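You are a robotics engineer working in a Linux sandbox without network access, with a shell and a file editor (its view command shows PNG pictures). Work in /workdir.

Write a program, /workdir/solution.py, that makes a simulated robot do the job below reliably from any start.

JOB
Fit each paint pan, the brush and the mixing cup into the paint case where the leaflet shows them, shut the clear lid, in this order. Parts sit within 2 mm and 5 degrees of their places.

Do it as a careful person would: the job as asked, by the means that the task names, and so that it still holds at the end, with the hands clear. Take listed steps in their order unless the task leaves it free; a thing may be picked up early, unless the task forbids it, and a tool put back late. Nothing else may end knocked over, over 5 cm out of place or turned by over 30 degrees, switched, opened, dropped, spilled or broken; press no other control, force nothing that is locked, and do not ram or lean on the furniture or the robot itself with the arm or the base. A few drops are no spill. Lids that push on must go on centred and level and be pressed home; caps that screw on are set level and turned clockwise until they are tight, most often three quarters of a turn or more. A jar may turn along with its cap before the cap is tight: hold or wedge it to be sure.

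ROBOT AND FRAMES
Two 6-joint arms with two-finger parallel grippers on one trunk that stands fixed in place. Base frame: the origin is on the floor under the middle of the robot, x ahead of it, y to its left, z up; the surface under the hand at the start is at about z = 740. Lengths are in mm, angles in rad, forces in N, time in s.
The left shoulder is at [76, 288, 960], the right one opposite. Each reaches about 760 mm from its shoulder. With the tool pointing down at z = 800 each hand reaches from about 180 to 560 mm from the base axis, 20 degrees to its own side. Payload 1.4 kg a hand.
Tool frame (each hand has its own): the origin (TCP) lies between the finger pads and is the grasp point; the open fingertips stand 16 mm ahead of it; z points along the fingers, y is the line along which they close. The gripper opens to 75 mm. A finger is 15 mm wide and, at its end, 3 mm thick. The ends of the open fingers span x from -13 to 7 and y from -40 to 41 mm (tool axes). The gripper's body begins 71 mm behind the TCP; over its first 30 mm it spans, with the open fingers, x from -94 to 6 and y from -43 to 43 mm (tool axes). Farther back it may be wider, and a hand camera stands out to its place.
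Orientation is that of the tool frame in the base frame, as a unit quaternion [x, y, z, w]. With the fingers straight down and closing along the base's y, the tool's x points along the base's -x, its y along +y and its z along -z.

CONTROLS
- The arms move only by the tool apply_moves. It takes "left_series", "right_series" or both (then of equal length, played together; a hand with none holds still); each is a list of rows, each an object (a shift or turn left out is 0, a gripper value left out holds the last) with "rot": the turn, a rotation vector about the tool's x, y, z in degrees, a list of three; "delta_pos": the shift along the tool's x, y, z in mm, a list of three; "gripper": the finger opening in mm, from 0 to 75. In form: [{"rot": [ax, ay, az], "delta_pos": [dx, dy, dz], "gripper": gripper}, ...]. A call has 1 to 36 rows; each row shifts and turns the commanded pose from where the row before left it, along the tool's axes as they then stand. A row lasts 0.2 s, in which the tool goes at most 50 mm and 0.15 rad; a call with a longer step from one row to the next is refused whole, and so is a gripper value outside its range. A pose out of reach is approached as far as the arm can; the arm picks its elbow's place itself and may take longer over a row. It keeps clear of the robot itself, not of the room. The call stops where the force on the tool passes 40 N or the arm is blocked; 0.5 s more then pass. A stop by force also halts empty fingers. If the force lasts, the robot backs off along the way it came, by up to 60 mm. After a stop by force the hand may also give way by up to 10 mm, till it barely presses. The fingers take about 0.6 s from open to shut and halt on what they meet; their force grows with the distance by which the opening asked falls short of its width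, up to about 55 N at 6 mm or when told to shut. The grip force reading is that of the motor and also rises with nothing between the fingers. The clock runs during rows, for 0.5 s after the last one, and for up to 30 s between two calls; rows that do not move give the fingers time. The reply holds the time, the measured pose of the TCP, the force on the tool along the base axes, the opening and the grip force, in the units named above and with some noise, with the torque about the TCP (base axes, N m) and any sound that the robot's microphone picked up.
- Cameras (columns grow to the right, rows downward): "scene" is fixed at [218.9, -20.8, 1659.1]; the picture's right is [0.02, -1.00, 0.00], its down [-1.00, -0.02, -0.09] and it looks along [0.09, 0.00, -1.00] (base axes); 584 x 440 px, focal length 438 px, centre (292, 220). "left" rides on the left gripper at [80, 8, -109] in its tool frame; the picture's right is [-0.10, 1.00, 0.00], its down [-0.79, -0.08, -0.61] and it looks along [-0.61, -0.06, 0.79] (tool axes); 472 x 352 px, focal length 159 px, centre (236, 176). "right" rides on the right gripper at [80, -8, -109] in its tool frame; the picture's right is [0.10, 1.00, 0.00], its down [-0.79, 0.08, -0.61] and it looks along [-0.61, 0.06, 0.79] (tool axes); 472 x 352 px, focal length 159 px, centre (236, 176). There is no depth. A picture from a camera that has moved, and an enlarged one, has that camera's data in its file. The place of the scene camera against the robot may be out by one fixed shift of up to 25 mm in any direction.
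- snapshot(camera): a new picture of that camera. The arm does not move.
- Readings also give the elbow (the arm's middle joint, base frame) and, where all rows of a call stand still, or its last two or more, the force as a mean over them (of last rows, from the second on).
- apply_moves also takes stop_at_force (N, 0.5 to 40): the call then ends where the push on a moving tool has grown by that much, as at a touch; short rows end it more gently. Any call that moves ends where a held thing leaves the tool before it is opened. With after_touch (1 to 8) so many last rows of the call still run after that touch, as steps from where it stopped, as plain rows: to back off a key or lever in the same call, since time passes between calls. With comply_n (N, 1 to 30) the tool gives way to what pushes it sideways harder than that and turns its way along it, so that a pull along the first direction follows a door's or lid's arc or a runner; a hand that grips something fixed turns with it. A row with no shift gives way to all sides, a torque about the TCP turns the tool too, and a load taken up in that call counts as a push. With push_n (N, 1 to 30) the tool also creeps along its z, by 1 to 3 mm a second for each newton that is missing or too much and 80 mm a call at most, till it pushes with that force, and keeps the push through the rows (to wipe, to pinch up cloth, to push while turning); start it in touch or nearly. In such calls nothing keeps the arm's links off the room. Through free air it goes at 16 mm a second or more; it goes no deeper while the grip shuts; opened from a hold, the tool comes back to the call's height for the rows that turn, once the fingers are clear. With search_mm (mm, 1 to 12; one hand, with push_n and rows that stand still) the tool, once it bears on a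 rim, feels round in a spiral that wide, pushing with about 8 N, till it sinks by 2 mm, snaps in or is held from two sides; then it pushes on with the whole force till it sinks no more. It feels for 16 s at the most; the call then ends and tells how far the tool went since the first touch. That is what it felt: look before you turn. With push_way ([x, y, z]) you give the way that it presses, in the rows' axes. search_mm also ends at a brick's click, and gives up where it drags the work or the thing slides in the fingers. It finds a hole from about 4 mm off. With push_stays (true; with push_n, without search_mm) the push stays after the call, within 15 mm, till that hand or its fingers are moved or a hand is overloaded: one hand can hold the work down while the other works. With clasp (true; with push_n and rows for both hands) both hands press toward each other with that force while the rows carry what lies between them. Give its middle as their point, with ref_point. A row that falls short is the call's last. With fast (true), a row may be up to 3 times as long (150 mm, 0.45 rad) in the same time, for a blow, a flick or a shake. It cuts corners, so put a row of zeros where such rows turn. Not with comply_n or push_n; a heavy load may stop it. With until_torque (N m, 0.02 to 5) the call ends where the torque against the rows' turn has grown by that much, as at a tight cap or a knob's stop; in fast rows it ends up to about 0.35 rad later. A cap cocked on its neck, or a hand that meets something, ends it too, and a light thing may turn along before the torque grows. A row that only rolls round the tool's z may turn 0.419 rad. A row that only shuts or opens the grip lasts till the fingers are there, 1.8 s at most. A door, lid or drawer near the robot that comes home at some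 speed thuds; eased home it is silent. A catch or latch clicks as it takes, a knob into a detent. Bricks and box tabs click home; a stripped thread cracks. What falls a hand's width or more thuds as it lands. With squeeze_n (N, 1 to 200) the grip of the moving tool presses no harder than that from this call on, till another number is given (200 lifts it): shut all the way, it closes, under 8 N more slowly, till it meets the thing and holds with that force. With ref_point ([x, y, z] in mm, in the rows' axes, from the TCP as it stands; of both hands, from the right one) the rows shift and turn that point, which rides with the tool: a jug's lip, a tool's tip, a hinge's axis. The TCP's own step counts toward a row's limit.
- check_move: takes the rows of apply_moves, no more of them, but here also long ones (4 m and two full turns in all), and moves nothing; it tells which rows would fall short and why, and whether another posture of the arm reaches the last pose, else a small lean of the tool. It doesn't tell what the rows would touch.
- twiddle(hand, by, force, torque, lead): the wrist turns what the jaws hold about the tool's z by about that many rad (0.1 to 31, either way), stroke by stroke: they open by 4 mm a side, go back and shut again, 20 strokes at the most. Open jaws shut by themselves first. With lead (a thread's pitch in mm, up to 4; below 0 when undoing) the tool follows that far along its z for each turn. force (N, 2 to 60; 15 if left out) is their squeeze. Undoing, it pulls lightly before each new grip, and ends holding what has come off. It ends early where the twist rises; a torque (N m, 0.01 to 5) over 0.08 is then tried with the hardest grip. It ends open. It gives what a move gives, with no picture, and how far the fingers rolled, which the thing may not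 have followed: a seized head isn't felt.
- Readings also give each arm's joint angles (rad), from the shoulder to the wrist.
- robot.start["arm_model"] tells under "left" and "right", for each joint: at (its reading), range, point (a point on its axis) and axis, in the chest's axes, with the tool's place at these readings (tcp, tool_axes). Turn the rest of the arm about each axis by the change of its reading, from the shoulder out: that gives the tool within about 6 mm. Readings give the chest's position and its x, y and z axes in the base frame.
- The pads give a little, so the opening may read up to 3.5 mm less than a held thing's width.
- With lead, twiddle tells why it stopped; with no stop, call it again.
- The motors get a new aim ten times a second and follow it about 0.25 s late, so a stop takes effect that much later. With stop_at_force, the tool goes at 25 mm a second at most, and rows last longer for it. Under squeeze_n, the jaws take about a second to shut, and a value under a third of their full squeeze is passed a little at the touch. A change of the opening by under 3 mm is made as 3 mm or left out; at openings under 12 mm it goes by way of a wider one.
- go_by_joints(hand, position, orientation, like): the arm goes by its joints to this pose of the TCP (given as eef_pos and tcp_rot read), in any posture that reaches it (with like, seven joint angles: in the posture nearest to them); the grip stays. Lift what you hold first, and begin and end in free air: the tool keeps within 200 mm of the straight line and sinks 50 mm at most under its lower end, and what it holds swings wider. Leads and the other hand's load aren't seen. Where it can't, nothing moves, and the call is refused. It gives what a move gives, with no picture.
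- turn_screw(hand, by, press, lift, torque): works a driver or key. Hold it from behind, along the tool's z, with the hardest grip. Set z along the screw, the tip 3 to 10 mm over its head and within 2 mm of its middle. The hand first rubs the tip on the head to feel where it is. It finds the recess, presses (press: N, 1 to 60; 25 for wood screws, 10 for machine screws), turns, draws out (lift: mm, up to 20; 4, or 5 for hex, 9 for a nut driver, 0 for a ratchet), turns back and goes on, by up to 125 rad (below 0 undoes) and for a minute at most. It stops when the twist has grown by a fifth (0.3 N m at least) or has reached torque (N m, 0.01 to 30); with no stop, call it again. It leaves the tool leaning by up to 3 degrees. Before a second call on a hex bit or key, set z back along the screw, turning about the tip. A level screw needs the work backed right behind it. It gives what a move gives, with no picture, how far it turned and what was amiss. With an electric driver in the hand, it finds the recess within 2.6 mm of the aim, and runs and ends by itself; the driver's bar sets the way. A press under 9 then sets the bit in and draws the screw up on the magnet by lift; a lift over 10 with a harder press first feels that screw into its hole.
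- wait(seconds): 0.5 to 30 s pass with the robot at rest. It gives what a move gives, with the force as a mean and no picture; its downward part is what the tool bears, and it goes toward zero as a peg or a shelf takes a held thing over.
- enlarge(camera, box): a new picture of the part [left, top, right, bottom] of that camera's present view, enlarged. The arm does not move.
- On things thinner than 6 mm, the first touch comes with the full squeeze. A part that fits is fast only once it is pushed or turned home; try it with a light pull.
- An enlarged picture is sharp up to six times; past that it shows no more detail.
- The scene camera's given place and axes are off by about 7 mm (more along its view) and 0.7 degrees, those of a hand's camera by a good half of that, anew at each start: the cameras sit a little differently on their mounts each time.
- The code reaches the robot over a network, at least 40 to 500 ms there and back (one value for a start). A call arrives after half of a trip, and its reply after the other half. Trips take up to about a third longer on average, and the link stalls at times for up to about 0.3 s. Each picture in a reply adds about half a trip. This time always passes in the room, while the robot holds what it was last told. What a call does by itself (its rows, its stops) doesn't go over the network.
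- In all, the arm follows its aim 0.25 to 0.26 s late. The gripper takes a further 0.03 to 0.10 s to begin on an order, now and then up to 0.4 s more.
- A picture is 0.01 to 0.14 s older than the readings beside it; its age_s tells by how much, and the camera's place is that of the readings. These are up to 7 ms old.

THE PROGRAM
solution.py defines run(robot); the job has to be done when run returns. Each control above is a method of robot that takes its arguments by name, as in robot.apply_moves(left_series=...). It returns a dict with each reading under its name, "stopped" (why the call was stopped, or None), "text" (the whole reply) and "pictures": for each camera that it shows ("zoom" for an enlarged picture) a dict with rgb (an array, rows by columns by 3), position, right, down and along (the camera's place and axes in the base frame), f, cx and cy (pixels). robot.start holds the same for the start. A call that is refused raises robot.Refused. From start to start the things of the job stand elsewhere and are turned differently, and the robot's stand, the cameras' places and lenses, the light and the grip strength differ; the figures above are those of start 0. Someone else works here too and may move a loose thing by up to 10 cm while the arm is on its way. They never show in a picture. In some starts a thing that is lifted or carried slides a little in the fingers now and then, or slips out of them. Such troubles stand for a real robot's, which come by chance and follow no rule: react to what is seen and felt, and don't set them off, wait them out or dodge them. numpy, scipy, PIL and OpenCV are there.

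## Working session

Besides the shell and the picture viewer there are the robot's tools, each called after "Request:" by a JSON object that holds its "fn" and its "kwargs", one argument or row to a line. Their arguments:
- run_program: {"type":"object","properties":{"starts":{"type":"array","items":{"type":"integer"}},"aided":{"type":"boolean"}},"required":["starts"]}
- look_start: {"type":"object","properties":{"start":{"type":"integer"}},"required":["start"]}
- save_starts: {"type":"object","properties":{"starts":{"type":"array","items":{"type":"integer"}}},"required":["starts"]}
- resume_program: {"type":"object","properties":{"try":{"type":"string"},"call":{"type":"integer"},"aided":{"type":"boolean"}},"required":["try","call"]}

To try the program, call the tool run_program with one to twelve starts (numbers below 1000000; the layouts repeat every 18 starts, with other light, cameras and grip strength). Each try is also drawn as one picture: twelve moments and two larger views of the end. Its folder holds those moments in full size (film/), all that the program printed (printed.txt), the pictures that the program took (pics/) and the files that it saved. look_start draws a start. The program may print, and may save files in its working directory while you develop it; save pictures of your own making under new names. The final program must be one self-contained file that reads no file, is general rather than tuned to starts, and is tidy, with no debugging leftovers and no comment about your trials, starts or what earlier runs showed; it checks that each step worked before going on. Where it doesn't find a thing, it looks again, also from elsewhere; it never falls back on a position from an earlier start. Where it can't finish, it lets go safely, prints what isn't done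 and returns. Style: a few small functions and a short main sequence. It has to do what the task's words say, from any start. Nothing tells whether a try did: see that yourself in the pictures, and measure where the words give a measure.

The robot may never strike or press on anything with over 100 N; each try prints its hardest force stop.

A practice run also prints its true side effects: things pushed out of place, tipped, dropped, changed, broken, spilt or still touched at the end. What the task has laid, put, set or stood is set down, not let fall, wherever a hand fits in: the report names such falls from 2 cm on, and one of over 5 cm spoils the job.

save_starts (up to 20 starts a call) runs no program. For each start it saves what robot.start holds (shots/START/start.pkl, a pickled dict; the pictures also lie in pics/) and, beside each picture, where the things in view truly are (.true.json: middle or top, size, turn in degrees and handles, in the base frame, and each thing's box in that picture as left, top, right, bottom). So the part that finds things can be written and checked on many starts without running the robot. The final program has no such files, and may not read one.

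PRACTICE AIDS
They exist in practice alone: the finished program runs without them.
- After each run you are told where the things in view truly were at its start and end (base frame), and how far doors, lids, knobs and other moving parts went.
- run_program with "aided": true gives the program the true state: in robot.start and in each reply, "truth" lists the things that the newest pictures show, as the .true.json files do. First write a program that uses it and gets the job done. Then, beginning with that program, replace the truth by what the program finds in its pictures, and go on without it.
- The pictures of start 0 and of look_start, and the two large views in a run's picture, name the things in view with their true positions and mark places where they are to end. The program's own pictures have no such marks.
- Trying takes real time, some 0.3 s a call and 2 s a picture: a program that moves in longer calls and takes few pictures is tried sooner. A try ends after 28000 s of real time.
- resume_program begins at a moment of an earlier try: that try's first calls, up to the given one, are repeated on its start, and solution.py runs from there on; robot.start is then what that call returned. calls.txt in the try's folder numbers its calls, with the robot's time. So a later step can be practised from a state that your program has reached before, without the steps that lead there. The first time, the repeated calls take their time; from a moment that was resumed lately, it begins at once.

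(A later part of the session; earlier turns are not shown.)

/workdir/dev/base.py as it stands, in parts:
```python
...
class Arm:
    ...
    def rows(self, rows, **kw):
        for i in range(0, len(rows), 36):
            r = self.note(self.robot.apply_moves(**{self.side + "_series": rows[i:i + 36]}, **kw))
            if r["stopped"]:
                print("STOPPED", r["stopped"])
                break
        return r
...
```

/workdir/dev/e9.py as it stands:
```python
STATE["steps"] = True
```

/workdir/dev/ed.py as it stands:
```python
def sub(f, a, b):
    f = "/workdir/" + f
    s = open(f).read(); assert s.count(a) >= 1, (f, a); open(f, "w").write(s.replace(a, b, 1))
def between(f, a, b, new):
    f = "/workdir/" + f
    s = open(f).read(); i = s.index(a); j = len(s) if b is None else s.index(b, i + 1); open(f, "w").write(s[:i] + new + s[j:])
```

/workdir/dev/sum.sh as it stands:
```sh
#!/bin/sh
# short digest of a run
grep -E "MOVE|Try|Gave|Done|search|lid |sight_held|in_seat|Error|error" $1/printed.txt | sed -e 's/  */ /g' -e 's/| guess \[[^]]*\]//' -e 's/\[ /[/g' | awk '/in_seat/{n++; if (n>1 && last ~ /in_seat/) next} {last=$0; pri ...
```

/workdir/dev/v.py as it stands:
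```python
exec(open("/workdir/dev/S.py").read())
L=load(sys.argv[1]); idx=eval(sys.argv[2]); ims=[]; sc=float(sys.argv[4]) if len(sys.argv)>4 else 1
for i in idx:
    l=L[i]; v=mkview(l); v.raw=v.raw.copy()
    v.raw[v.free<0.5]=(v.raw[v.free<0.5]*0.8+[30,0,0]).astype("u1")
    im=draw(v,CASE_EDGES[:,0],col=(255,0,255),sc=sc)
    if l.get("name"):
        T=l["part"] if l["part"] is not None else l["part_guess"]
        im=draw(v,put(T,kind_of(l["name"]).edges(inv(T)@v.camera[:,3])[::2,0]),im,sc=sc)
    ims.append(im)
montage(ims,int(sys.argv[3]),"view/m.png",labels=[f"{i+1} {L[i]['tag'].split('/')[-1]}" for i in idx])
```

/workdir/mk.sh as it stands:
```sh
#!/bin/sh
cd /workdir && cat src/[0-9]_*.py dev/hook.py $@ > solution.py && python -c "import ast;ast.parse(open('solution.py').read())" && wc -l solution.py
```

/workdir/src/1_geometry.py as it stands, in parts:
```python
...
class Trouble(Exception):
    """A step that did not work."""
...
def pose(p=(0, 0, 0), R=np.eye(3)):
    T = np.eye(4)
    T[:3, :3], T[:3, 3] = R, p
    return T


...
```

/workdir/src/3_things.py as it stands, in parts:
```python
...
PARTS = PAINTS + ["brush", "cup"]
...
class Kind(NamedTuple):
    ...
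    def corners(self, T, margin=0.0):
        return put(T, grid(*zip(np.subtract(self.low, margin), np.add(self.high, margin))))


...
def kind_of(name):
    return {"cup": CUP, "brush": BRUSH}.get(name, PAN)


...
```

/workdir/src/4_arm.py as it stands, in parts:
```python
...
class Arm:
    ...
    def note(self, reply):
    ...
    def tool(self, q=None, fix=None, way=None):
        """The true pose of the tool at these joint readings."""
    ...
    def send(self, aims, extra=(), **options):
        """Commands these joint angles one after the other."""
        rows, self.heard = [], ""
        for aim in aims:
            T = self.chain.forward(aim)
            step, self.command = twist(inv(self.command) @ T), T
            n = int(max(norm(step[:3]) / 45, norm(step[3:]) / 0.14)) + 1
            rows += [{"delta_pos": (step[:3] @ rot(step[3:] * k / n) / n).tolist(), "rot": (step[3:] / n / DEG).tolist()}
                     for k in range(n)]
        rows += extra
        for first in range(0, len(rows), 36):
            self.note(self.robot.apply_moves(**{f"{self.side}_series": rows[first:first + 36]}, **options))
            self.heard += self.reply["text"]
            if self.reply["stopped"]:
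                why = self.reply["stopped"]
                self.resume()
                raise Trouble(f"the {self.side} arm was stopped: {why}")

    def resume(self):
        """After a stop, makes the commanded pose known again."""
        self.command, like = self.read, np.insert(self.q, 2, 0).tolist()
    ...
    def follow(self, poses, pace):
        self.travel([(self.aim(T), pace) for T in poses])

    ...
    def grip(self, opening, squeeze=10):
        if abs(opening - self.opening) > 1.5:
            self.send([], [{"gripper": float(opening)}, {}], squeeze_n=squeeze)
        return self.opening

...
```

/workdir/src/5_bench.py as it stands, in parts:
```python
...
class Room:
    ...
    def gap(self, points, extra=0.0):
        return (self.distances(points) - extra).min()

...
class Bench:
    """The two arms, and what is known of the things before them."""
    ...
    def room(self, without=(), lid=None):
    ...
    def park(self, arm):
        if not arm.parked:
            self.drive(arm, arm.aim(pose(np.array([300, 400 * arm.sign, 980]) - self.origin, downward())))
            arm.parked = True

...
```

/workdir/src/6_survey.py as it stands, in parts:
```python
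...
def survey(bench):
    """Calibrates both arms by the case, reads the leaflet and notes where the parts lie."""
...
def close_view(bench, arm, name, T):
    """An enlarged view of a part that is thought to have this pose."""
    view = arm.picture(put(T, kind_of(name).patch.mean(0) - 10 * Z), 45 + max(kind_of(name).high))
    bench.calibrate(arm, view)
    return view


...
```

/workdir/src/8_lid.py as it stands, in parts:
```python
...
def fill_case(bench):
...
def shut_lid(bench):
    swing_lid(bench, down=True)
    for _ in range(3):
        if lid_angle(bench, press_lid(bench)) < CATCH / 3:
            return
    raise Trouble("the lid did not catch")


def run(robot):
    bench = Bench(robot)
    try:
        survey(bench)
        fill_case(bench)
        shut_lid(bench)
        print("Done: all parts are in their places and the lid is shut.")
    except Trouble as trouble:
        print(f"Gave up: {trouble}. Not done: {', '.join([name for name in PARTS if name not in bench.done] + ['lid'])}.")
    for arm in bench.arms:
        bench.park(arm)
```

View /workdir/view/m.png

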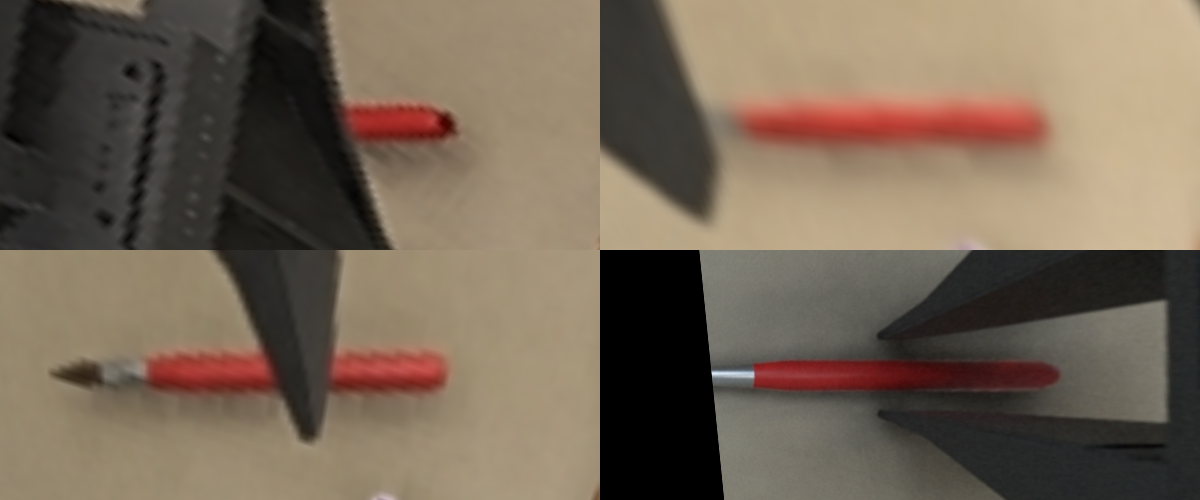

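```bash
cd /workdir; python - <<'E'
exec(open("dev/ed.py").read())
sub("src/6_survey.py", "45 + max(kind_of(name).high))", "max(63, 2 * kind_of(name).high[0]))")
# refusals become troubles
sub("src/4_arm.py", '''            self.note(self.robot.apply_moves(**{f"{self.side}_series": rows[first:first + 36]}, **options))
            self.heard += self.reply["text"]
            if self.reply["stopped"]:
                why = self.reply["stopped"]
                self.resume()
                raise Trouble(f"the {self.side} arm was stopped: {why}")
''', '''            try:
                self.note(self.robot.apply_moves(**{f"{self.side}_series": rows[first:first + 36]}, **options))
                self.heard, why = self.heard + self.reply["text"], self.reply["stopped"]
            except self.robot.Refused as refusal:
                why = str(refusal)
            if why:
                self.resume()
                raise Trouble(f"the {self.side} arm was stopped: {why}")
''')
between("src/8_lid.py", "def run(robot):", None, '''def withdraw(bench):
    """Takes both hands away, opening one that still holds something just above what lies under it."""
    for arm in bench.arms:
        try:
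            if bench.held and not arm.parked:
                T = arm.tool() @ bench.held[1]
                drop = bench.room().gap(kind_of(bench.held[0]).corners(T))
                arm.follow([pose(-drop * Z) @ arm.tool()], 4)
                arm.grip(arm.opening + 8)
                bench.held = None
            bench.park(arm)
        except Trouble as trouble:
            print(f"The {arm.side} hand stays where it is: {trouble}.")


def run(robot):
    bench = None
    try:
        bench = Bench(robot)
        survey(bench)
        fill_case(bench)
        shut_lid(bench)
        print("Done: all parts are in their places and the lid is shut.")
    except Trouble as trouble:
        left = [name for name in PARTS if not bench or name not in bench.done]
        print(f"Gave up: {trouble}. Not done: {', '.join(left + ['lid'])}.")
    if bench:
        withdraw(bench)
''')
E
./mk.sh dev/e9.py
```

```text
1525 solution.py
```

Request:
{"fn": "run_program", "kwargs": {
  "starts": [0,17],
  "aided": true
}}

```text
start 0: the program ran to its end; ended at 1153 s after 477 calls; force stops 0; side effects: none; picture: runs/018_start0/film.png
truly, at the start (base frame, mm): red paint pan middle [510.0, -63.0, 747.0], turned -46.0 degrees; orange paint pan middle [537.0, 52.0, 747.0], turned -134.0 degrees; yellow paint pan middle [312.0, -233.0, 747.0], turned 64.0 degrees; green paint pan middle [301.0, 242.0, 747.0], turned 61.0 degrees; blue paint pan middle [512.0, 174.0, 747.0], turned -106.0 degrees; purple paint pan middle [322.0, -61.0, 747.0], turned 155.0 degrees; brown paint pan middle [231.0, -43.0, 747.0], turned 94.0 degrees; black paint pan middle [260.0, 80.0, 747.0], turned 101.0 degrees; paint brush middle [274.0, -171.0, 746.0], turned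 177.0 degrees; mixing cup middle [522.0, -199.0, 748.0], turned 110.0 degrees; clear lid middle [501.0, 0.0, 787.0], turned to 130.0 degrees (shut 0.0, open 130.0); paint case middle [415.0, 0.0, 749.0], turned -90.0 degrees; leaflet middle [684.0, 0.0, 873.0], turned -90.0 degrees
truly, at the end (base frame, mm): red paint pan middle [434.0, 98.0, 756.0], turned -90.0 degrees; orange paint pan middle [434.0, 70.0, 756.0], turned 90.0 degrees; yellow paint pan middle [435.0, 42.0, 756.0], turned 90.0 degrees; green paint pan middle [435.0, 14.0, 756.0], turned -90.0 degrees; blue paint pan middle [435.0, -14.0, 756.0], turned 89.0 degrees; purple paint pan middle [435.0, -42.0, 756.0], turned 90.0 degrees; brown paint pan middle [435.0, -70.0, 756.0], turned 90.0 degrees; black paint pan middle [434.0, -97.0, 756.0], turned 90.0 degrees; paint brush middle [391.0, 26.0, 758.0], turned -90.0 degrees; mixing cup middle [391.0, -86.0, 757.0], turned -175.0 degrees; clear lid middle [414.0, 0.0, 765.0], turned to -0.0 degrees (shut 0.0, open 130.0)
truly, parts that move: clear lid turns from 0 (shut) to 130 (open) degrees: 130 at the start, -0 to 130 on the way, -0 at the end
4.7   0.8] yaw -2.0 tilt [-10.4 -10. ] F [-1.2, 0.1, 4.9]
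[1044s #135]        slide_in want [-23.2 -86.1  -8.6] got [-22.4 -84.6  -3.8] yaw -0.4 tilt [-2.7 -2.9] F [-7.3, -4.8, 2.8]
[1044s #136]   cal right False [-0.  0. -0.  0.  0.  0.]
[1044s #136]    sight_held cup [-23.7 -85.1  -1.7] yaw -0.7 tilt [-9.9 -0.8] | guess [-22.4 -84.6  -3.8] sh 0.76 op 31.5 true [-24. -86.  -2.] yaw -179.0 tilt 4.0
[1049s #137]    in_seat cup [-22.8 -86.   -8. ] yaw 0.0 tilt [-2.3  0.5] | guess [-23.  -86.   -6.5] sh 0.84 op 39.7 true [-23. -85.  -7.] yaw -175.0 tilt 0.0
[1066s #139]   cal right False [-0. -0.  0.  0.  0.  0.]
[1066s #139]    in_seat red [19.7 97.3 -7.1] yaw 90.0 tilt [0.3 0.8] | guess [20.  98.  -6.5] sh 1.00 op 74.5 true [20. 98. -7.] yaw -90.0 tilt 0.0
[1066s #140]    in_seat orange [20.  69.3 -6.7] yaw 90.0 tilt [0.4 1.1] | guess [20.  70.  -6.5] sh 1.00 op 74.5 true [20. 70. -7.] yaw 90.0 tilt 0.0
[1066s #141]    in_seat yellow [20.2 41.5 -6.6] yaw 89.9 tilt [0.4 0.8] | guess [20.  42.  -6.5] sh 1.00 op 74.5 true [21. 42. -7.] yaw 90.0 tilt 0.0
[1066s #142]    in_seat green [20.  13.4 -6.7] yaw 89.9 tilt [0.4 0.5] | guess [20.  14.  -6.5] sh 1.00 op 74.5 true [20. 14. -7.] yaw -90.0 tilt 0.0
[1066s #143]    in_seat blue [ 20.  -14.1  -7. ] yaw 89.5 tilt [0.3 0.5] | guess [ 20.  -14.   -6.5] sh 1.00 op 74.5 true [ 20. -14.  -7.] yaw 89.0 tilt 0.0
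[1066s #144]    in_seat purple [ 20.2 -42.2  -6.8] yaw 90.1 tilt [ 0. -0.] | guess [ 20.  -42.   -6.5] sh 1.00 op 74.5 true [ 21. -42.  -7.] yaw 90.0 tilt 0.0
[1066s #145]   cal right False [ 0.  0. -0.  0.  0.  0.]
[1066s #145]    in_seat brown [ 20.4 -70.2  -6.2] yaw 90.0 tilt [-1.  -0.1] | guess [ 20.  -70.   -6.5] sh 1.00 op 74.5 true [ 21. -70.  -7.] yaw 90.0 tilt 0.0
[1066s #146]   cal right False [ 0.  0. -0.  0.  0.  0.]
[1066s #146]    in_seat black [ 19.8 -98.1  -6.6] yaw 90.1 tilt [-0.3  0.3] | guess [ 20.  -98.   -6.5] sh 1.00 op 74.5 true [ 20. -97.  -7.] yaw 90.0 tilt 0.0
[1066s #147]    in_seat brush [-23.8  26.5   1.1] yaw -90.3 tilt [-0.  -0.8] | guess [-23.   27.2   2. ] sh 1.00 op 74.5 true [-23.  26.  -5.] yaw -90.0 tilt 11.0
[1066s #148]    in_seat cup [-23.2 -86.5  -6.6] yaw -0.0 tilt [0.6 3.2] | guess [-23.  -86.   -6.5] sh 0.84 op 74.5 true [-23. -85.  -7.] yaw -175.0 tilt 0.0
[1102s #149]   route 2 [array([-59., -23.,  65.]), array([-67., -36.,  62.])] 0.4s
[1120s #151] lid 1.9 [2.5]
[1144s #153] lid -0.4 [-0.0]
Done: all parts are in their places and the lid is shut.
[1153s #153] end

start 17: the program ran to its end; ended at 2748 s after 1235 calls; force stops 0; side effects: none; picture: runs/018_start17/film.png
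truly, at the start (base frame, mm): red paint pan middle [633.0, -203.0, 747.0], turned 163.0 degrees; orange paint pan middle [415.0, 197.0, 747.0], turned -80.0 degrees; yellow paint pan middle [486.0, -123.0, 747.0], turned 175.0 degrees; green paint pan middle [602.0, 303.0, 747.0], turned 25.0 degrees; blue paint pan middle [429.0, 371.0, 747.0], turned 100.0 degrees; purple paint pan middle [389.0, 3.0, 747.0], turned -86.0 degrees; brown paint pan middle [518.0, 291.0, 747.0], turned 49.0 degrees; black paint pan middle [481.0, 165.0, 747.0], turned 45.0 degrees; paint brush middle [428.0, 283.0, 746.0], turned -35.0 degrees; mixing cup middle [718.0, -247.0, 748.0], turned 65.0 degrees; clear lid middle [651.0, 100.0, 787.0], turned to 130.0 degrees (shut 0.0, open 130.0); paint case middle [565.0, 100.0, 749.0], turned -90.0 degrees
truly, at the end (base frame, mm): red paint pan middle [585.0, 198.0, 756.0], turned -90.0 degrees; orange paint pan middle [585.0, 170.0, 756.0], turned 90.0 degrees; yellow paint pan middle [585.0, 142.0, 756.0], turned 90.0 degrees; green paint pan middle [585.0, 114.0, 756.0], turned -90.0 degrees; blue paint pan middle [585.0, 86.0, 756.0], turned -90.0 degrees; purple paint pan middle [585.0, 58.0, 756.0], turned 90.0 degrees; brown paint pan middle [585.0, 30.0, 756.0], turned 90.0 degrees; black paint pan middle [585.0, 1.0, 756.0], turned 90.0 degrees; paint brush middle [543.0, 129.0, 758.0], turned -90.0 degrees; mixing cup middle [542.0, 14.0, 757.0], turned 87.0 degrees; clear lid middle [564.0, 99.0, 765.0], turned to -0.0 degrees (shut 0.0, open 130.0)
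truly, parts that move: clear lid turns from 0 (shut) to 130 (open) degrees: 130 at the start, -0 to 130 on the way, -0 at the end
ss [20.  42.  -6.5] sh 1.00 op 74.9 true [20. 42. -7.] yaw 90.0 tilt 0.0
[2623s #433]   cal left False [ 0.  0. -0.  0.  0.  0.]
[2623s #433]    in_seat green [20.2 14.3 -7. ] yaw 89.4 tilt [-0.4  1.1] | guess [20.  14.  -6.5] sh 1.00 op 74.9 true [20. 14. -7.] yaw -90.0 tilt 0.0
[2623s #434]   cal left False [ 0.  0. -0.  0.  0.  0.]
[2623s #434]    in_seat blue [ 20.4 -13.3  -7.5] yaw 89.6 tilt [-0.4  0.8] | guess [ 20.  -14.   -6.5] sh 1.00 op 74.9 true [ 20. -14.  -7.] yaw -90.0 tilt 0.0
[2623s #435]   cal left False [ 0.  0. -0.  0.  0.  0.]
[2623s #435]    in_seat purple [ 20.5 -41.6  -7.2] yaw 89.7 tilt [-0.3  0.5] | guess [ 20.  -42.   -6.5] sh 1.00 op 74.9 true [ 20. -42.  -7.] yaw 90.0 tilt 0.0
[2623s #436]   cal left False [ 0.  0. -0.  0.  0.  0.]
[2623s #436]    in_seat brown [ 20.1 -69.9  -6.8] yaw 89.9 tilt [-0.1  0.1] | guess [ 20.  -70.   -6.5] sh 1.00 op 74.9 true [ 20. -70.  -7.] yaw 90.0 tilt 0.0
[2623s #437]   cal left False [ 0.  0. -0.  0.  0.  0.]
[2623s #437]    in_seat black [ 20.2 -98.3  -6.8] yaw 89.9 tilt [0.1 0.1] | guess [ 20.  -98.   -6.5] sh 1.00 op 74.9 true [ 20. -99.  -7.] yaw 90.0 tilt 0.0
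[2623s #438]    in_seat brush [-22.7  29.3   1.8] yaw -89.9 tilt [ 0.  -0.6] | guess [-23.   27.2   2. ] sh 0.96 op 74.9 true [-23.  29.  -5.] yaw -90.0 tilt 11.0
[2623s #439]    in_seat cup [-23.3 -86.   -7.3] yaw 0.0 tilt [ 0.2 -0.8] | guess [-23.  -86.   -6.5] sh 0.97 op 74.9 true [-23. -86.  -7.] yaw 87.0 tilt 0.0
[2623s #440]   cal left False [ 0.  0. -0.  0.  0.  0.]
[2623s #440]    in_seat orange [18.2 70.8 -4.6] yaw 92.6 tilt [ 2.  -6.3] | guess [20.  70.  -6.5] sh 0.95 op 74.9 true [20. 70. -7.] yaw 90.0 tilt 0.0
[2633s #442]   cal left False [ 0. -0. -0.  0.  0.  0.]
[2633s #442]    in_seat orange [19.  70.1 -6.4] yaw 90.4 tilt [0.7 0.3] | guess [20.  70.  -6.5] sh 1.00 op 74.9 true [20. 70. -7.] yaw 90.0 tilt 0.0
[2633s #443]   cal left False [ 0. -0. -0.  0.  0.  0.]
[2633s #443]    in_seat brush [-20.   30.3  -0.7] yaw -90.1 tilt [0.  0.2] | guess [-23.   27.2   2. ] sh 0.95 op 74.9 true [-23.  29.  -5.] yaw -90.0 tilt 11.0
[2640s #445]    in_seat brush [-22.8  28.4   2.1] yaw -89.6 tilt [ 0.  -2.7] | guess [-23.   27.2   2. ] sh 1.00 op 74.9 true [-23.  29.  -5.] yaw -90.0 tilt 11.0
[2696s #447]   cal left False [ 0.  0. -0.  0.  0.  0.]
[2703s #449] lid 2.1 [2.6]
[2727s #451]   cal left False [ 0.  0. -0.  0.  0.  0.]
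[2734s #453] lid -0.6 [-0.0]
Done: all parts are in their places and the lid is shut.
[2748s #453] end
```

```bash
cd /workdir; dev/sum.sh runs/018_start17 | sed -e 's/ sh / /' -e 's/ tilt \[[^]]*\]//' -e 's/sight_held/held/' | cut -c1-125 | awk '/MOVE|Try|search/{print; n=0; next} {n++; if (n<=4) print}' | head -150; ls start0 start0/pics
```

```text
[85s #12] MOVE red right w36 o52 lean 30 tip 7.5 [70. -305. -16.] -> [-30. -180. -16.] 45
[132s #17] MOVE red left w24 o40 lean 30 tip 7.5 [-32. -183. -16.] -> [20. 98. -6.] -90
[174s #24] held red [22.5 97.9 17.5] yaw -89.8  0.99 op 23.0 true [21. 97. 14.] yaw -90.0 tilt 11.0
[188s #25] held red [21.9 97.9 -3.9] yaw -90.2  1.00 op 23.0 true [21. 97. -4.] yaw -90.0 tilt 3.0
[193s #27] held red [23.8 104. 18.2] yaw -89.1  0.98 op 23.0 true [22. 102. 14.] yaw -89.0 tilt 12.0
[206s #28] held red [21.8 98. -3.8] yaw -90.3  1.00 op 23.0 true [21. 97. -5.] yaw -90.0 tilt 4.0
[230s #32] MOVE orange left w36 o52 lean 0 tip 7.5 [-150. 97. -16.] -> [20. 70. -6.] 90
[272s #38] held orange [23.9 71.9 25.5] yaw 89.3  0.94 op 35.5 true [23. 73. 21.] yaw 89.0 tilt 11.0
[287s #39] held orange [19.7 69.4 -4.1] yaw 90.0  1.00 op 35.5 true [20. 70. -6.] yaw 90.0 tilt 2.0
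[292s #40] in_seat orange [20. 69.9 -6.5] yaw 89.7  1.00 op 44.5 true [20. 70. -7.] yaw 90.0 tilt 0.0
[292s #40] MOVE yellow right w36 o52 lean 12 tip 7.5 [-79. -225. -16.] -> [-120. -120. -16.] 0
[337s #44] MOVE yellow left w36 o52 lean 22 tip 7.5 [-118. -120. -16.] -> [20. 42. -6.] -90
[376s #49] held yellow [22.3 38.2 23.1] yaw -91.1  1.00 op 35.2 true [22. 39. 18.] yaw 89.0 tilt 12.0
[391s #50] held yellow [20.3 42.8 -5.6] yaw -90.4  0.97 op 35.2 true [21. 42. -7.] yaw 90.0 tilt 4.0
[396s #51] in_seat yellow [20.2 42.3 -7. ] yaw 89.7  1.00 op 44.2 true [21. 42. -7.] yaw 90.0 tilt 0.0
[396s #51] MOVE green left w36 o52 lean 30 tip 7.5 [39. 205. -16.] -> [20. 14. -6.] -90
[432s #56] held green [22. 12.9 18.4] yaw -90.6  0.99 op 35.2 true [22. 13. 14.] yaw -90.0 tilt 10.0
[447s #57] held green [20.1 12. -5.3] yaw -89.7  0.97 op 35.2 true [20. 14. -7.] yaw -90.0 tilt 3.0
[452s #59] held green [19.5 7.1 18.5] yaw -90.9  0.98 op 35.2 true [18. 8. 15.] yaw -91.0 tilt 8.0
[468s #60] held green [20.2 12.6 -5.2] yaw -90.0  0.94 op 35.2 true [20. 14. -7.] yaw -90.0 tilt 4.0
[473s #61] search blue [90 60 0]
[498s #65] MOVE blue left w36 o52 lean -22 tip 7.5 [-136. 271. -16.] -> [20. -14. -6.] 90
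[556s #72] held blue [26. -3. 21.5] yaw 90.0  1.00 op 35.5 true [25. -2. 17.] yaw -90.0 tilt 11.0
[572s #73] held blue [14.9 -19.1 1.1] yaw 89.3  1.00 op 35.5 true [15. -18. 0.] yaw -90.0 tilt 4.0
[577s #75] held blue [21.6 -19.9 19.6] yaw 89.5  1.00 op 35.5 true [21. -18. 15.] yaw -90.0 tilt 10.0
[592s #76] held blue [20.3 -14.9 -3.4] yaw 89.8  1.00 op 35.5 true [20. -13. -5.] yaw -90.0 tilt 2.0
[598s #77] MOVE purple left w36 o52 lean 0 tip 7.5 [-176. -97. -16.] -> [-180. -30. -16.] -90
[642s #81] MOVE purple left w36 o52 lean -22 tip 7.5 [-180. -30. -16.] -> [20. -42. -6.] 90
[674s #86] held purple [21.6 -43.9 25.9] yaw 88.6  1.00 op 35.5 true [22. -42. 23.] yaw 89.0 tilt 11.0
[689s #87] held purple [14.9 -44.1 0.9] yaw 89.7  1.00 op 35.5 true [15. -43. 0.] yaw 90.0 tilt 3.0
[695s #89] held purple [22.9 -47.4 20.6] yaw 89.4  1.00 op 35.5 true [22. -46. 16.] yaw 90.0 tilt 10.0
[710s #90] held purple [17.8 -44.7 1.3] yaw 89.8  1.00 op 35.5 true [18. -44. 0.] yaw 90.0 tilt 3.0
Trying again: the purple part would not go in.
[827s #103] MOVE purple left w36 o52 lean -22 tip 7.5 [-181. -29. -16.] -> [20. -42. -6.] 90
[866s #110] held purple [22.3 -42.9 24.5] yaw 88.5  1.00 op 35.5 true [21. -41. 19.] yaw 89.0 tilt 12.0
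[881s #111] held purple [20.5 -43.2 -0.4] yaw 89.9  1.00 op 35.5 true [21. -42. -2.] yaw 90.0 tilt 3.0
[886s #113] held purple [24.9 -46.5 24.1] yaw 89.6  1.00 op 35.5 true [23. -44. 19.] yaw 90.0 tilt 11.0
[902s #114] held purple [20.4 -43.2 -0.1] yaw 90.0  1.00 op 35.5 true [21. -42. -2.] yaw 90.0 tilt 3.0
Trying again: the purple part would not go in.
[1017s #127] MOVE purple left w36 o52 lean -22 tip 7.5 [-182. -30. -16.] -> [20. -42. -6.] 90
[1051s #133] held purple [18.4 -41.7 18.7] yaw 89.0  1.00 op 35.5 true [18. -40. 15.] yaw 89.0 tilt 8.0
[1066s #134] held purple [16. -45.4 1.1] yaw 89.9  1.00 op 35.5 true [16. -45. 0.] yaw 90.0 tilt 2.0
[1072s #136] held purple [21.8 -46.7 23.6] yaw 89.0  1.00 op 35.5 true [21. -45. 18.] yaw 89.0 tilt 11.0
[1087s #137] held purple [20.3 -42.4 -1.6] yaw 90.1  1.00 op 35.5 true [20. -41. -3.] yaw 90.0 tilt 4.0
[1092s #138] MOVE brown left w36 o52 lean 0 tip 7.5 [-101. 46. -16.] -> [-150. 90. -16.] 0
[1103s #140] search brown [-101. 46. -16.]
[1110s #142] MOVE brown left w24 o40 lean 30 tip 10.5 [-47. 192. -16.] -> [20. -70. -6.] -90
[1160s #149] held brown [20.9 -70.8 17.8] yaw -89.8  0.93 op 23.0 true [20. -73. 14.] yaw 90.0 tilt 12.0
[1174s #150] held brown [23.7 -70.1 -2. ] yaw -89.8  0.88 op 23.0 true [20. -70. -4.] yaw 90.0 tilt 4.0
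[1179s #152] held brown [22.1 -65.8 17.5] yaw -88.8  0.99 op 23.0 true [21. -67. 15.] yaw 91.0 tilt 10.0
[1194s #153] held brown [21. -69.7 -6.3] yaw -90.2  1.00 op 23.0 true [20. -70. -7.] yaw 90.0 tilt 4.0
[1199s #154] MOVE black left w24 o40 lean 36 tip 10.5 [-84. 66. -16.] -> [20. -98. -6.] -90
[1230s #160] held black [22.7 -99. 24.3] yaw -90.4  0.98 op 23.0 true [22. -101. 20.] yaw 90.0 tilt 12.0
[1244s #161] held black [20.2 -99.4 -5.3] yaw -89.8  1.00 op 23.0 true [19. -98. -6.] yaw 90.0 tilt 4.0
[1250s #162] in_seat black [20.1 -96.8 -7.3] yaw 90.2  1.00 op 32.0 true [20. -98. -7.] yaw 90.0 tilt 0.0
[1250s #162] MOVE brush left w12 o28 lean 12 tip -3 [-130. 178. -10.] -> [-23. 27. 2.] -90
[1284s #169] held brush [-22.9 24.1 25.3] yaw -90.1  0.80 op 10.9 true [-23. 37. 24.] yaw -90.0 tilt 1.0
[1293s #170] held brush [-23.4 27.1 -1.7] yaw -89.6  0.81 op 10.9 true [-23. 40. -4.] yaw -90.0 tilt 1.0
[1298s #171] in_seat brush [-23.4 27.3 -0.5] yaw -90.3  0.88 op 19.8 true [-23. 40. -5.] yaw -90.0 tilt 1.0
[1305s #173] MOVE brush left w12 o20 lean 22 tip -3 [-23. 27. 2.] -> [-23. 27. 2.] -90
[1333s #180] held brush [-22. 26.7 29.1] yaw -89.9  0.94 op 11.2 true [-20. 29. 26.] yaw -90.0 tilt 12.0
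[1342s #181] held brush [-23.3 26.7 -0.6] yaw -89.4  0.86 op 11.2 true [-23. 30. -5.] yaw -90.0 tilt 12.0
[1347s #182] in_seat brush [-23.1 30.5 0.6] yaw -90.3  0.91 op 20.2 true [-23. 30. -5.] yaw -90.0 tilt 11.0
[1354s #184] MOVE brush left w12 o20 lean 22 tip -3 [-23. 27. 2.] -> [-23. 27. 2.] -90
[1378s #190] held brush [-26.1 26.9 23.8] yaw -89.5  0.92 op 10.9 true [-26. 30. 20.] yaw -90.0 tilt 10.0
[1388s #191] held brush [-23.2 26.2 -0.7] yaw -89.8  0.90 op 10.9 true [-23. 30. -5.] yaw -91.0 tilt 11.0
[1393s #192] in_seat brush [-23.3 29.8 1.1] yaw -90.2  0.90 op 19.8 true [-23. 30. -5.] yaw -90.0 tilt 11.0
[1400s #194] MOVE brush left w12 o20 lean 22 tip -3 [-23. 26. 2.] -> [-23. 27. 2.] -90
[1421s #199] held brush [-24.8 25.9 24.4] yaw -90.1  0.89 op 10.9 true [-24. 29. 21.] yaw -91.0 tilt 11.0
[1430s #200] held brush [-23.5 26.9 -1. ] yaw -89.5  0.89 op 10.9 true [-23. 31. -5.] yaw -91.0 tilt 12.0
[1436s #201] in_seat brush [-23.1 30.3 0.8] yaw -90.2  0.88 op 19.8 true [-23. 31. -4.] yaw -90.0 tilt 0.0
[1443s #203] MOVE brush left w12 o20 lean 22 tip -3 [-24. 27. 2.] -> [-23. 27. 2.] -90
[1467s #209] held brush [-22.3 25.1 26.1] yaw -89.9  0.92 op 10.9 true [-22. 28. 23.] yaw -90.0 tilt 2.0
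[1476s #210] held brush [-23.1 26.9 -0.1] yaw -89.5  0.86 op 10.9 true [-23. 31. -4.] yaw -90.0 tilt 2.0
[1481s #211] in_seat brush [-23.8 30.2 0.8] yaw -90.0  0.97 op 19.8 true [-24. 31. -5.] yaw -90.0 tilt 9.0
[1487s #213] MOVE brush left w12 o20 lean 22 tip -3 [-23. 27. 2.] -> [-23. 27. 2.] -90
[1506s #218] held brush [-20.8 23.7 33.9] yaw -89.8  0.91 op 10.9 true [-21. 26. 28.] yaw -90.0 tilt 9.0
[1515s #219] held brush [-23.2 26.3 -0.7] yaw -89.9  0.92 op 10.9 true [-23. 30. -5.] yaw -91.0 tilt 9.0
[1521s #220] in_seat brush [-23.4 29.1 1.1] yaw -90.4  0.94 op 19.8 true [-23. 30. -5.] yaw -90.0 tilt 11.0
[1541s #222] search cup [90 60 0]
[1648s #244] MOVE cup right w32 o48 lean 42 tip 7.5 [152. -346. -16.] -> [0. -180. -16.] 30
[1690s #248] MOVE cup right w32 o48 lean 22 tip 7.5 [-2. -182. -16.] -> [-23. -86. -6.] 30
[1712s #253] held cup [-21. -85.6 17.4] yaw 30.0  0.87 op 31.0 true [-26. -89. 12.] yaw 93.0 tilt 14.0
[1728s #254] held cup [-21. -83.5 -7.1] yaw 30.5  0.74 op 31.0 true [-24. -86. -6.] yaw 92.0 tilt 4.0
[1734s #256] held cup [-22. -83.6 16.3] yaw 29.8  0.87 op 31.0 true [-26. -87. 14.] yaw 92.0 tilt 10.0
[1751s #257] held cup [-16.8 -84.3 -2.8] yaw 30.1  0.79 op 31.0 true [-20. -88. 0.] yaw 90.0 tilt 3.0
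Trying again: the cup part would not go in.
[1862s #270] MOVE cup right w32 o48 lean 22 tip 7.5 [-1. -183. -16.] -> [-23. -86. -6.] 30
[1885s #276] held cup [-20.9 -82.7 25. ] yaw 29.8  0.87 op 31.4 true [-25. -86. 20.] yaw 88.0 tilt 15.0
[1901s #277] held cup [-21.4 -84.5 -3.8] yaw 29.9  0.70 op 31.4 true [-24. -87. -4.] yaw 87.0 tilt 6.0
[1907s #279] held cup [-23.7 -80.5 22.8] yaw 30.6  0.88 op 31.4 true [-27. -84. 19.] yaw 89.0 tilt 12.0
[1923s #280] held cup [-24.8 -85.6 -2.9] yaw 29.9  0.69 op 31.4 true [-24. -86. -4.] yaw 87.0 tilt 5.0
Trying again: the cup part would not go in.
[2029s #293] MOVE cup right w32 o48 lean 22 tip 7.5 [-1. -185. -16.] -> [-23. -86. -6.] 30
[2051s #299] held cup [-22.5 -82.9 21.2] yaw 29.9  0.90 op 31.0 true [-27. -87. 15.] yaw 88.0 tilt 15.0
[2067s #300] held cup [-19.8 -82.4 -8.5] yaw 30.0  0.73 op 31.0 true [-24. -86. -8.] yaw 87.0 tilt 6.0
[2073s #302] held cup [-26.8 -83.3 21.3] yaw 30.5  0.91 op 31.0 true [-30. -85. 17.] yaw 88.0 tilt 13.0
[2089s #303] held cup [-19.9 -82.5 -8.7] yaw 30.1  0.73 op 31.0 true [-24. -86. -8.] yaw 87.0 tilt 6.0
[2244s #344] MOVE brush left w12 o20 lean 22 tip -3 [-23. 27. 2.] -> [-23. 27. 2.] -90
[2280s #349] held brush [-25.5 24.8 21.9] yaw -89.8  0.86 op 10.9 true [-25. 29. 17.] yaw -90.0 tilt 11.0
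[2289s #350] held brush [-23.1 26.8 -0.3] yaw -89.4  0.85 op 10.9 true [-23. 32. -5.] yaw -90.0 tilt 11.0
[2294s #351] in_seat brush [-23.1 30.4 0.6] yaw -90.2  0.88 op 19.8 true [-23. 32. -5.] yaw -90.0 tilt 11.0
[2308s #353] MOVE brush left w12 o20 lean 22 tip -3 [-23. 27. 2.] -> [-23. 27. 2.] -90
[2328s #356] in_seat brush [-23.1 29.7 1. ] yaw -90.2  0.93 op 20.8 true [-23. 32. -5.] yaw -90.0 tilt 11.0
[2335s #358] MOVE brush left w12 o20 lean 12 tip -3 [-23. -10. 0.] -> [-180. 0. -10.] 90
[2349s #361] in_seat brush [-23.1 31. 0.8] yaw -90.0  0.94 op 21.4 true [-23. 32. -5.] yaw -90.0 tilt 11.0
[2356s #363] MOVE brush left w12 o24 lean 22 tip -3 [-23. 28. -2.] -> [-23. 27. 2.] -90
[2367s #366] in_seat brush [-23.1 29.9 0.8] yaw -90.3  0.94 op 24.0 true [-23. 32. -5.] yaw -90.0 tilt 11.0
[2373s #368] MOVE brush left w12 o24 lean 22 tip -3 [-24. -12. -2.] -> [-180. 0. -10.] 90
[2384s #371] in_seat brush [-23.1 30.6 0.5] yaw -90.1  0.93 op 23.7 true [-23. 32. -5.] yaw -90.0 tilt 11.0
Trying again: the brush part can't be gripped where it lies.
[2391s #373] search brush [-24. 25. -3.]
[2407s #376] in_seat brush [-22.8 31.3 2. ] yaw -90.1  1.00 op 74.6 true [-23. 32. -5.] yaw -90.0 tilt 11.0
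[2413s #378] MOVE brush left w12 o20 lean 22 tip -3 [-24. 32. 3.] -> [-23. 27. 2.] -90
[2451s #384] held brush [-22.1 26.2 26. ] yaw -90.1  0.85 op 10.9 true [-22. 29. 22.] yaw -90.0 tilt 11.0
[2460s #385] held brush [-23.2 26.6 -0.3] yaw -89.4  0.89 op 10.9 true [-23. 31. -5.] yaw -90.0 tilt 11.0
[2466s #386] in_seat brush [-23.2 30.5 0.4] yaw -90.4  0.92 op 19.8 true [-23. 31. -5.] yaw -90.0 tilt 11.0
[2472s #388] MOVE brush left w12 o20 lean 22 tip -3 [-23. 27. 2.] -> [-23. 27. 2.] -90
[2484s #391] in_seat brush [-23.1 30.2 0.5] yaw -90.3  0.96 op 21.1 true [-23. 31. -5.] yaw -90.0 tilt 11.0
[2494s #393] MOVE brush left w12 o20 lean 12 tip -3 [-23. -11. -0.] -> [-180. 0. -10.] 90
[2536s #398] MOVE brush left w12 o28 lean 0 tip -3 [-182. 2. -10.] -> [-23. 27. 2.] -90
[2542s #400] MOVE brush left w12 o28 lean 12 tip -3 [-182. 47. -10.] -> [-23. 27. 2.] -90
[2566s #406] held brush [-23.9 26. 26. ] yaw -90.3  0.95 op 10.9 true [-23. 29. 21.] yaw -91.0 tilt 11.0
[2575s #407] held brush [-23.5 27.1 0.2] yaw -89.7  0.94 op 10.9 true [-23. 29. -5.] yaw -90.0 tilt 11.0
[2580s #408] in_seat brush [-22.9 29.3 1.6] yaw -90.1  0.96 op 19.8 true [-23. 29. -5.] yaw -90.0 tilt 11.0
[2703s #449] lid 2.1 [2.6]
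start0:
pics

start0/pics:
000_left.json
000_left.png
000_right.json
000_right.png
000_scene.json
000_scene.png
```

View /workdir/start0/pics/000_left.png

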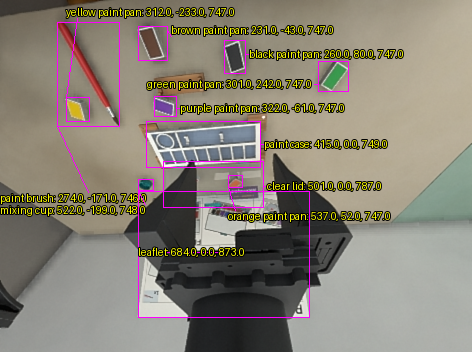

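```bash
cd /workdir; python dev/v.py runs/018_start17 "[164,166,168,169,180,181,252,253,299]" 3 1; grep -E "#(16[3-9]|17[0-1]|24[89]|25[0-7])\]" runs/018_start17/printed.txt | sed -e 's/  */ /g' | cut -c1-190; grep -E "#(8[4-9]|90|11[0-4])\]" runs/018_start17/printed.txt | grep want | sed -e 's/  */ /g' | cut -c1-190
```

```text
[1259s #164] sight_loose brush [-128.4 177.7 -12.5] yaw -35.3 tilt [-0.5 0.3] | guess [-130.3 177.9 -10. ] sh 0.75 op 28.2 true [-137. 183. -16.] yaw -35.0 tilt 0.0
[1263s #164] lower want [-114.8 168.1 1.6] got [-115.1 168.8 1.9] F [-0.3, 0.4, 4.3]
[1263s #165] sight_loose brush [-129.7 178.9 -15.1] yaw -35.3 tilt [ 0.6 -0.4] | guess [-128.4 177.7 -12.5] sh 0.78 op 28.2 true [-137. 183. -16.] yaw -35.0 tilt 0.0
[1267s #165] lower want [-116.1 169.2 -1. ] got [-115.3 169. 1.7] F [0.7, 1.4, 6.7]
[1267s #166] sight_loose brush [-130.6 179.6 -15.5] yaw -35.4 tilt [ 0.2 -0.1] | guess [-129.7 178.9 -15.1] sh 0.73 op 28.2 true [-137. 183. -16.] yaw -35.0 tilt 0.0
[1271s #166] lower want [-117. 170. -1.4] got [-117.5 170.4 1.5] F [-2.0, 0.8, 7.2]
[1271s #167] sight_loose brush [-126.8 176.8 -17. ] yaw -35.3 tilt [ 1.2 -0.8] | guess [-130.6 179.6 -15.5] sh 0.78 op 28.2 true [-137. 183. -16.] yaw -35.0 tilt 0.0
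[1284s #169] sight_held brush [-22.9 24.1 25.3] yaw -90.1 tilt [-0.4 -2. ] | guess [-22.7 24.1 24.9] sh 0.80 op 10.9 true [-23. 37. 24.] yaw -90.0 tilt 1.0
[1288s #169] lower want [-23. 27.2 6. ] got [-22.5 27.6 2. ] yaw -89.9 tilt [-0.2 -0. ] F [0.1, 0.3, 1.9]
[1289s #169] slide_in want [-23. 27.2 6. ] got [-22.8 27.4 1.9] yaw -89.9 tilt [-0.2 -0. ] F [1.5, -0.4, 2.7]
[1290s #169] slide_in want [-23. 27.2 6. ] got [-22.8 27.4 1.9] yaw -89.9 tilt [-0.2 -0. ] F [0.8, 0.2, 2.9]
[1292s #169] slide_in want [-23. 27.2 -1. ] got [-22.6 27.1 -1.4] yaw -89.9 tilt [-0.2 -0. ] F [0.4, 1.4, 3.5]
[1293s #169] slide_in want [-23. 27.2 -1. ] got [-22.6 27.1 -1.5] yaw -89.9 tilt [-0.2 -0. ] F [-0.7, 1.6, 3.6]
[1293s #170] sight_held brush [-23.4 27.1 -1.7] yaw -89.6 tilt [-0.1 -0.5] | guess [-23.3 27.3 -1.8] sh 0.81 op 10.9 true [-23. 40. -4.] yaw -90.0 tilt 1.0
[1298s #171] in_seat brush [-23.4 27.3 -0.5] yaw -90.3 tilt [-0. -4.8] | guess [-23. 27.2 2. ] sh 0.88 op 19.8 true [-23. 40. -5.] yaw -90.0 tilt 1.0
[1690s #248] MOVE cup right w32 o48 lean 22 tip 7.5 [ -2. -182. -16.] -> [-23. -86. -6.] 30
[1698s #250] sight_loose cup [ -0.4 -182.1 -17.8] yaw 30.3 tilt [0.5 0.7] | guess [ -1.8 -181.8 -16. ] sh 1.00 op 48.3 true [ -4. -184. -16.] yaw 92.0 tilt 0.0
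[1702s #250] lower want [ -5.6 -185.1 7.1] got [ -4.4 -185.3 8.2] F [0.3, -0.2, 2.0]
[1702s #251] sight_loose cup [ -0.6 -181.6 -17.6] yaw 30.3 tilt [0.8 0.9] | guess [ -0.4 -182.1 -17.8] sh 0.97 op 48.3 true [ -4. -184. -16.] yaw 92.0 tilt 0.0
[1712s #253] sight_held cup [-21. -85.6 17.4] yaw 30.0 tilt [-9.4 -9.8] | guess [-22.3 -86. 15.3] sh 0.87 op 31.0 true [-26. -89. 12.] yaw 93.0 tilt 14.0
[1716s #253] lower want [-21.5 -84.5 3.3] got [-21.5 -84.9 2.1] yaw 29.7 tilt [-10.2 -10.4] F [1.1, 0.0, 3.7]
[1719s #253] slide_in want [-34.1 -84.4 -1.4] got [-24.5 -82.3 1.9] yaw 29.9 tilt [ -9.5 -11.1] F [1.8, 0.8, 2.9]
[1721s #253] slide_in want [-27.4 -97.1 -2.5] got [-23.2 -85.1 1.4] yaw 29.1 tilt [-10.2 -9.7] F [-2.0, -1.7, 3.3]
[1723s #253] slide_in want [-29.5 -92.4 -10.8] got [-22.7 -83.7 0.8] yaw 29.2 tilt [-10.4 -10. ] F [-2.9, -2.0, 5.8]
[1728s #253] slide_in want [-23.6 -86.4 -9.1] got [-21. -83.5 -6.6] yaw 30.6 tilt [-2.9 -2.9] F [-9.4, -6.5, 1.6]
[1728s #254] cal right False [-0. -0. -0. 0. 0. 0.]
[1728s #254] sight_held cup [-21. -83.5 -7.1] yaw 30.5 tilt [-7. -5.5] | guess [-21. -83.5 -6.6] sh 0.74 op 31.0 true [-24. -86. -6.] yaw 92.0 tilt 4.0
[1734s #256] sight_held cup [-22. -83.6 16.3] yaw 29.8 tilt [-6.2 -7.4] | guess [-22.4 -83.9 16. ] sh 0.87 op 31.0 true [-26. -87. 14.] yaw 92.0 tilt 10.0
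[1739s #256] lower want [-21.5 -84.5 3. ] got [-22.6 -86.3 2.1] yaw 29.5 tilt [-10. -10.3] F [-0.3, -0.6, 3.9]
[1741s #256] slide_in want [-34.2 -84.4 -1.6] got [-24.2 -85. 1.9] yaw 29.7 tilt [ -9.7 -10.6] F [0.4, -0.8, 3.7]
[1744s #256] slide_in want [-27.3 -97.1 -2.8] got [-23.1 -87.3 1.6] yaw 29.1 tilt [-10.4 -9.4] F [-1.0, -0.8, 4.3]
[1746s #256] slide_in want [-29.5 -92.4 -10.8] got [-22.5 -86.6 0.8] yaw 29.2 tilt [-10.4 -9.7] F [-1.2, -0.9, 6.7]
[1751s #256] slide_in want [-23.5 -86.3 -9. ] got [-16.6 -84.4 -2.1] yaw 30.1 tilt [-3.8 -3. ] F [-10.2, -7.6, 2.3]
[1751s #257] cal right False [-0. -0. 0. 0. 0. 0.]
[1751s #257] sight_held cup [-16.8 -84.3 -2.8] yaw 30.1 tilt [-0.4 -1.6] | guess [-16.6 -84.4 -2.1] sh 0.79 op 31.0 true [-20. -88. 0.] yaw 90.0 tilt 3.0
[678s #86] lower want [ 22.8 -43.7 3.6] got [ 23.5 -42.9 5. ] yaw 89.6 tilt [-6.8 9.7] F [0.8, 0.8, 2.9]
[680s #86] slide_in want [ 10.7 -43.8 1.6] got [ 12.3 -43.6 1.8] yaw 89.9 tilt [-3.8 10.2] F [-3.2, 0.8, 2.5]
[683s #86] slide_in want [ 16.9 -30.3 -9.8] got [ 13.1 -42.3 0.7] yaw 90.1 tilt [-4. 9.6] F [-1.0, 0.9, 4.9]
[685s #86] slide_in want [ 14.9 -35.4 -13.3] got [ 12.7 -43.1 0.6] yaw 90.0 tilt [-3.9 9.8] F [-9.2, 2.5, 5.7]
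[689s #86] slide_in want [ 19.5 -41.9 -9.1] got [ 15.9 -44.8 -0.3] yaw 89.9 tilt [-0.9 3.9] F [-14.1, 3.9, 4.7]
[699s #89] lower want [ 22.8 -43.7 3.5] got [ 18.2 -41.9 3.2] yaw 89.7 tilt [-5.4 9.7] F [-11.6, 2.4, 5.4]
[702s #89] slide_in want [ 10.7 -43.8 2.8] got [ 11.9 -43.9 3.3] yaw 89.8 tilt [-3.7 10.5] F [-6.8, 1.1, 3.0]
[704s #89] slide_in want [ 16.9 -30.3 -8.4] got [ 12.9 -42.6 2. ] yaw 89.9 tilt [-3.9 9.7] F [-4.8, 2.8, 7.1]
[706s #89] slide_in want [ 14.9 -35.5 -13.3] got [ 12.7 -43.6 2.4] yaw 89.9 tilt [-3.8 10. ] F [-8.6, 2.4, 7.6]
[710s #89] slide_in want [ 19.5 -41.9 -9. ] got [ 18.5 -45.3 0.8] yaw 89.9 tilt [-1.2 3.8] F [-13.4, 3.5, 5.0]
[870s #110] lower want [ 22.8 -43.7 3.6] got [ 21.4 -42.7 2.7] yaw 89.4 tilt [-6.3 9.6] F [-4.7, 1.5, 2.8]
[872s #110] slide_in want [ 10.7 -43.8 3. ] got [ 20.7 -43.4 3. ] yaw 89.9 tilt [-5.8 9.9] F [0.1, 0.5, 1.5]
[875s #110] slide_in want [ 16.5 -30.4 -8.6] got [ 21.7 -41.7 1.1] yaw 90.0 tilt [-6.1 8.9] F [-6.9, 1.1, 4.2]
[877s #110] slide_in want [ 14.7 -35.6 -13.3] got [ 21.4 -42.6 1.6] yaw 90.0 tilt [-5.9 9.3] F [-1.5, 0.9, 5.5]
[881s #110] slide_in want [ 19.3 -41.8 -9.2] got [ 20.7 -44.2 -0.9] yaw 89.9 tilt [-2. 3.4] F [-14.6, 3.1, 3.7]
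[890s #113] lower want [ 22.8 -43.7 3.5] got [ 21.5 -43. 3.4] yaw 89.4 tilt [-6.3 9.8] F [-5.1, 1.2, 4.0]
[893s #113] slide_in want [ 10.7 -43.8 2.9] got [ 20. -43.7 3.4] yaw 89.7 tilt [-5.7 10.1] F [2.8, 0.2, 0.9]
[896s #113] slide_in want [ 16.6 -30.4 -8.4] got [ 21.2 -42.5 1.9] yaw 89.9 tilt [-6. 9.4] F [6.7, 0.6, 3.9]
[897s #113] slide_in want [ 14.7 -35.5 -13.3] got [ 20.6 -43.4 2.2] yaw 89.9 tilt [-5.9 9.8] F [0.5, 1.1, 5.3]
[902s #113] slide_in want [ 19.3 -41.8 -9.2] got [ 20.6 -44.3 0. ] yaw 89.9 tilt [-2. 3.8] F [-8.9, 2.7, 4.2]
```

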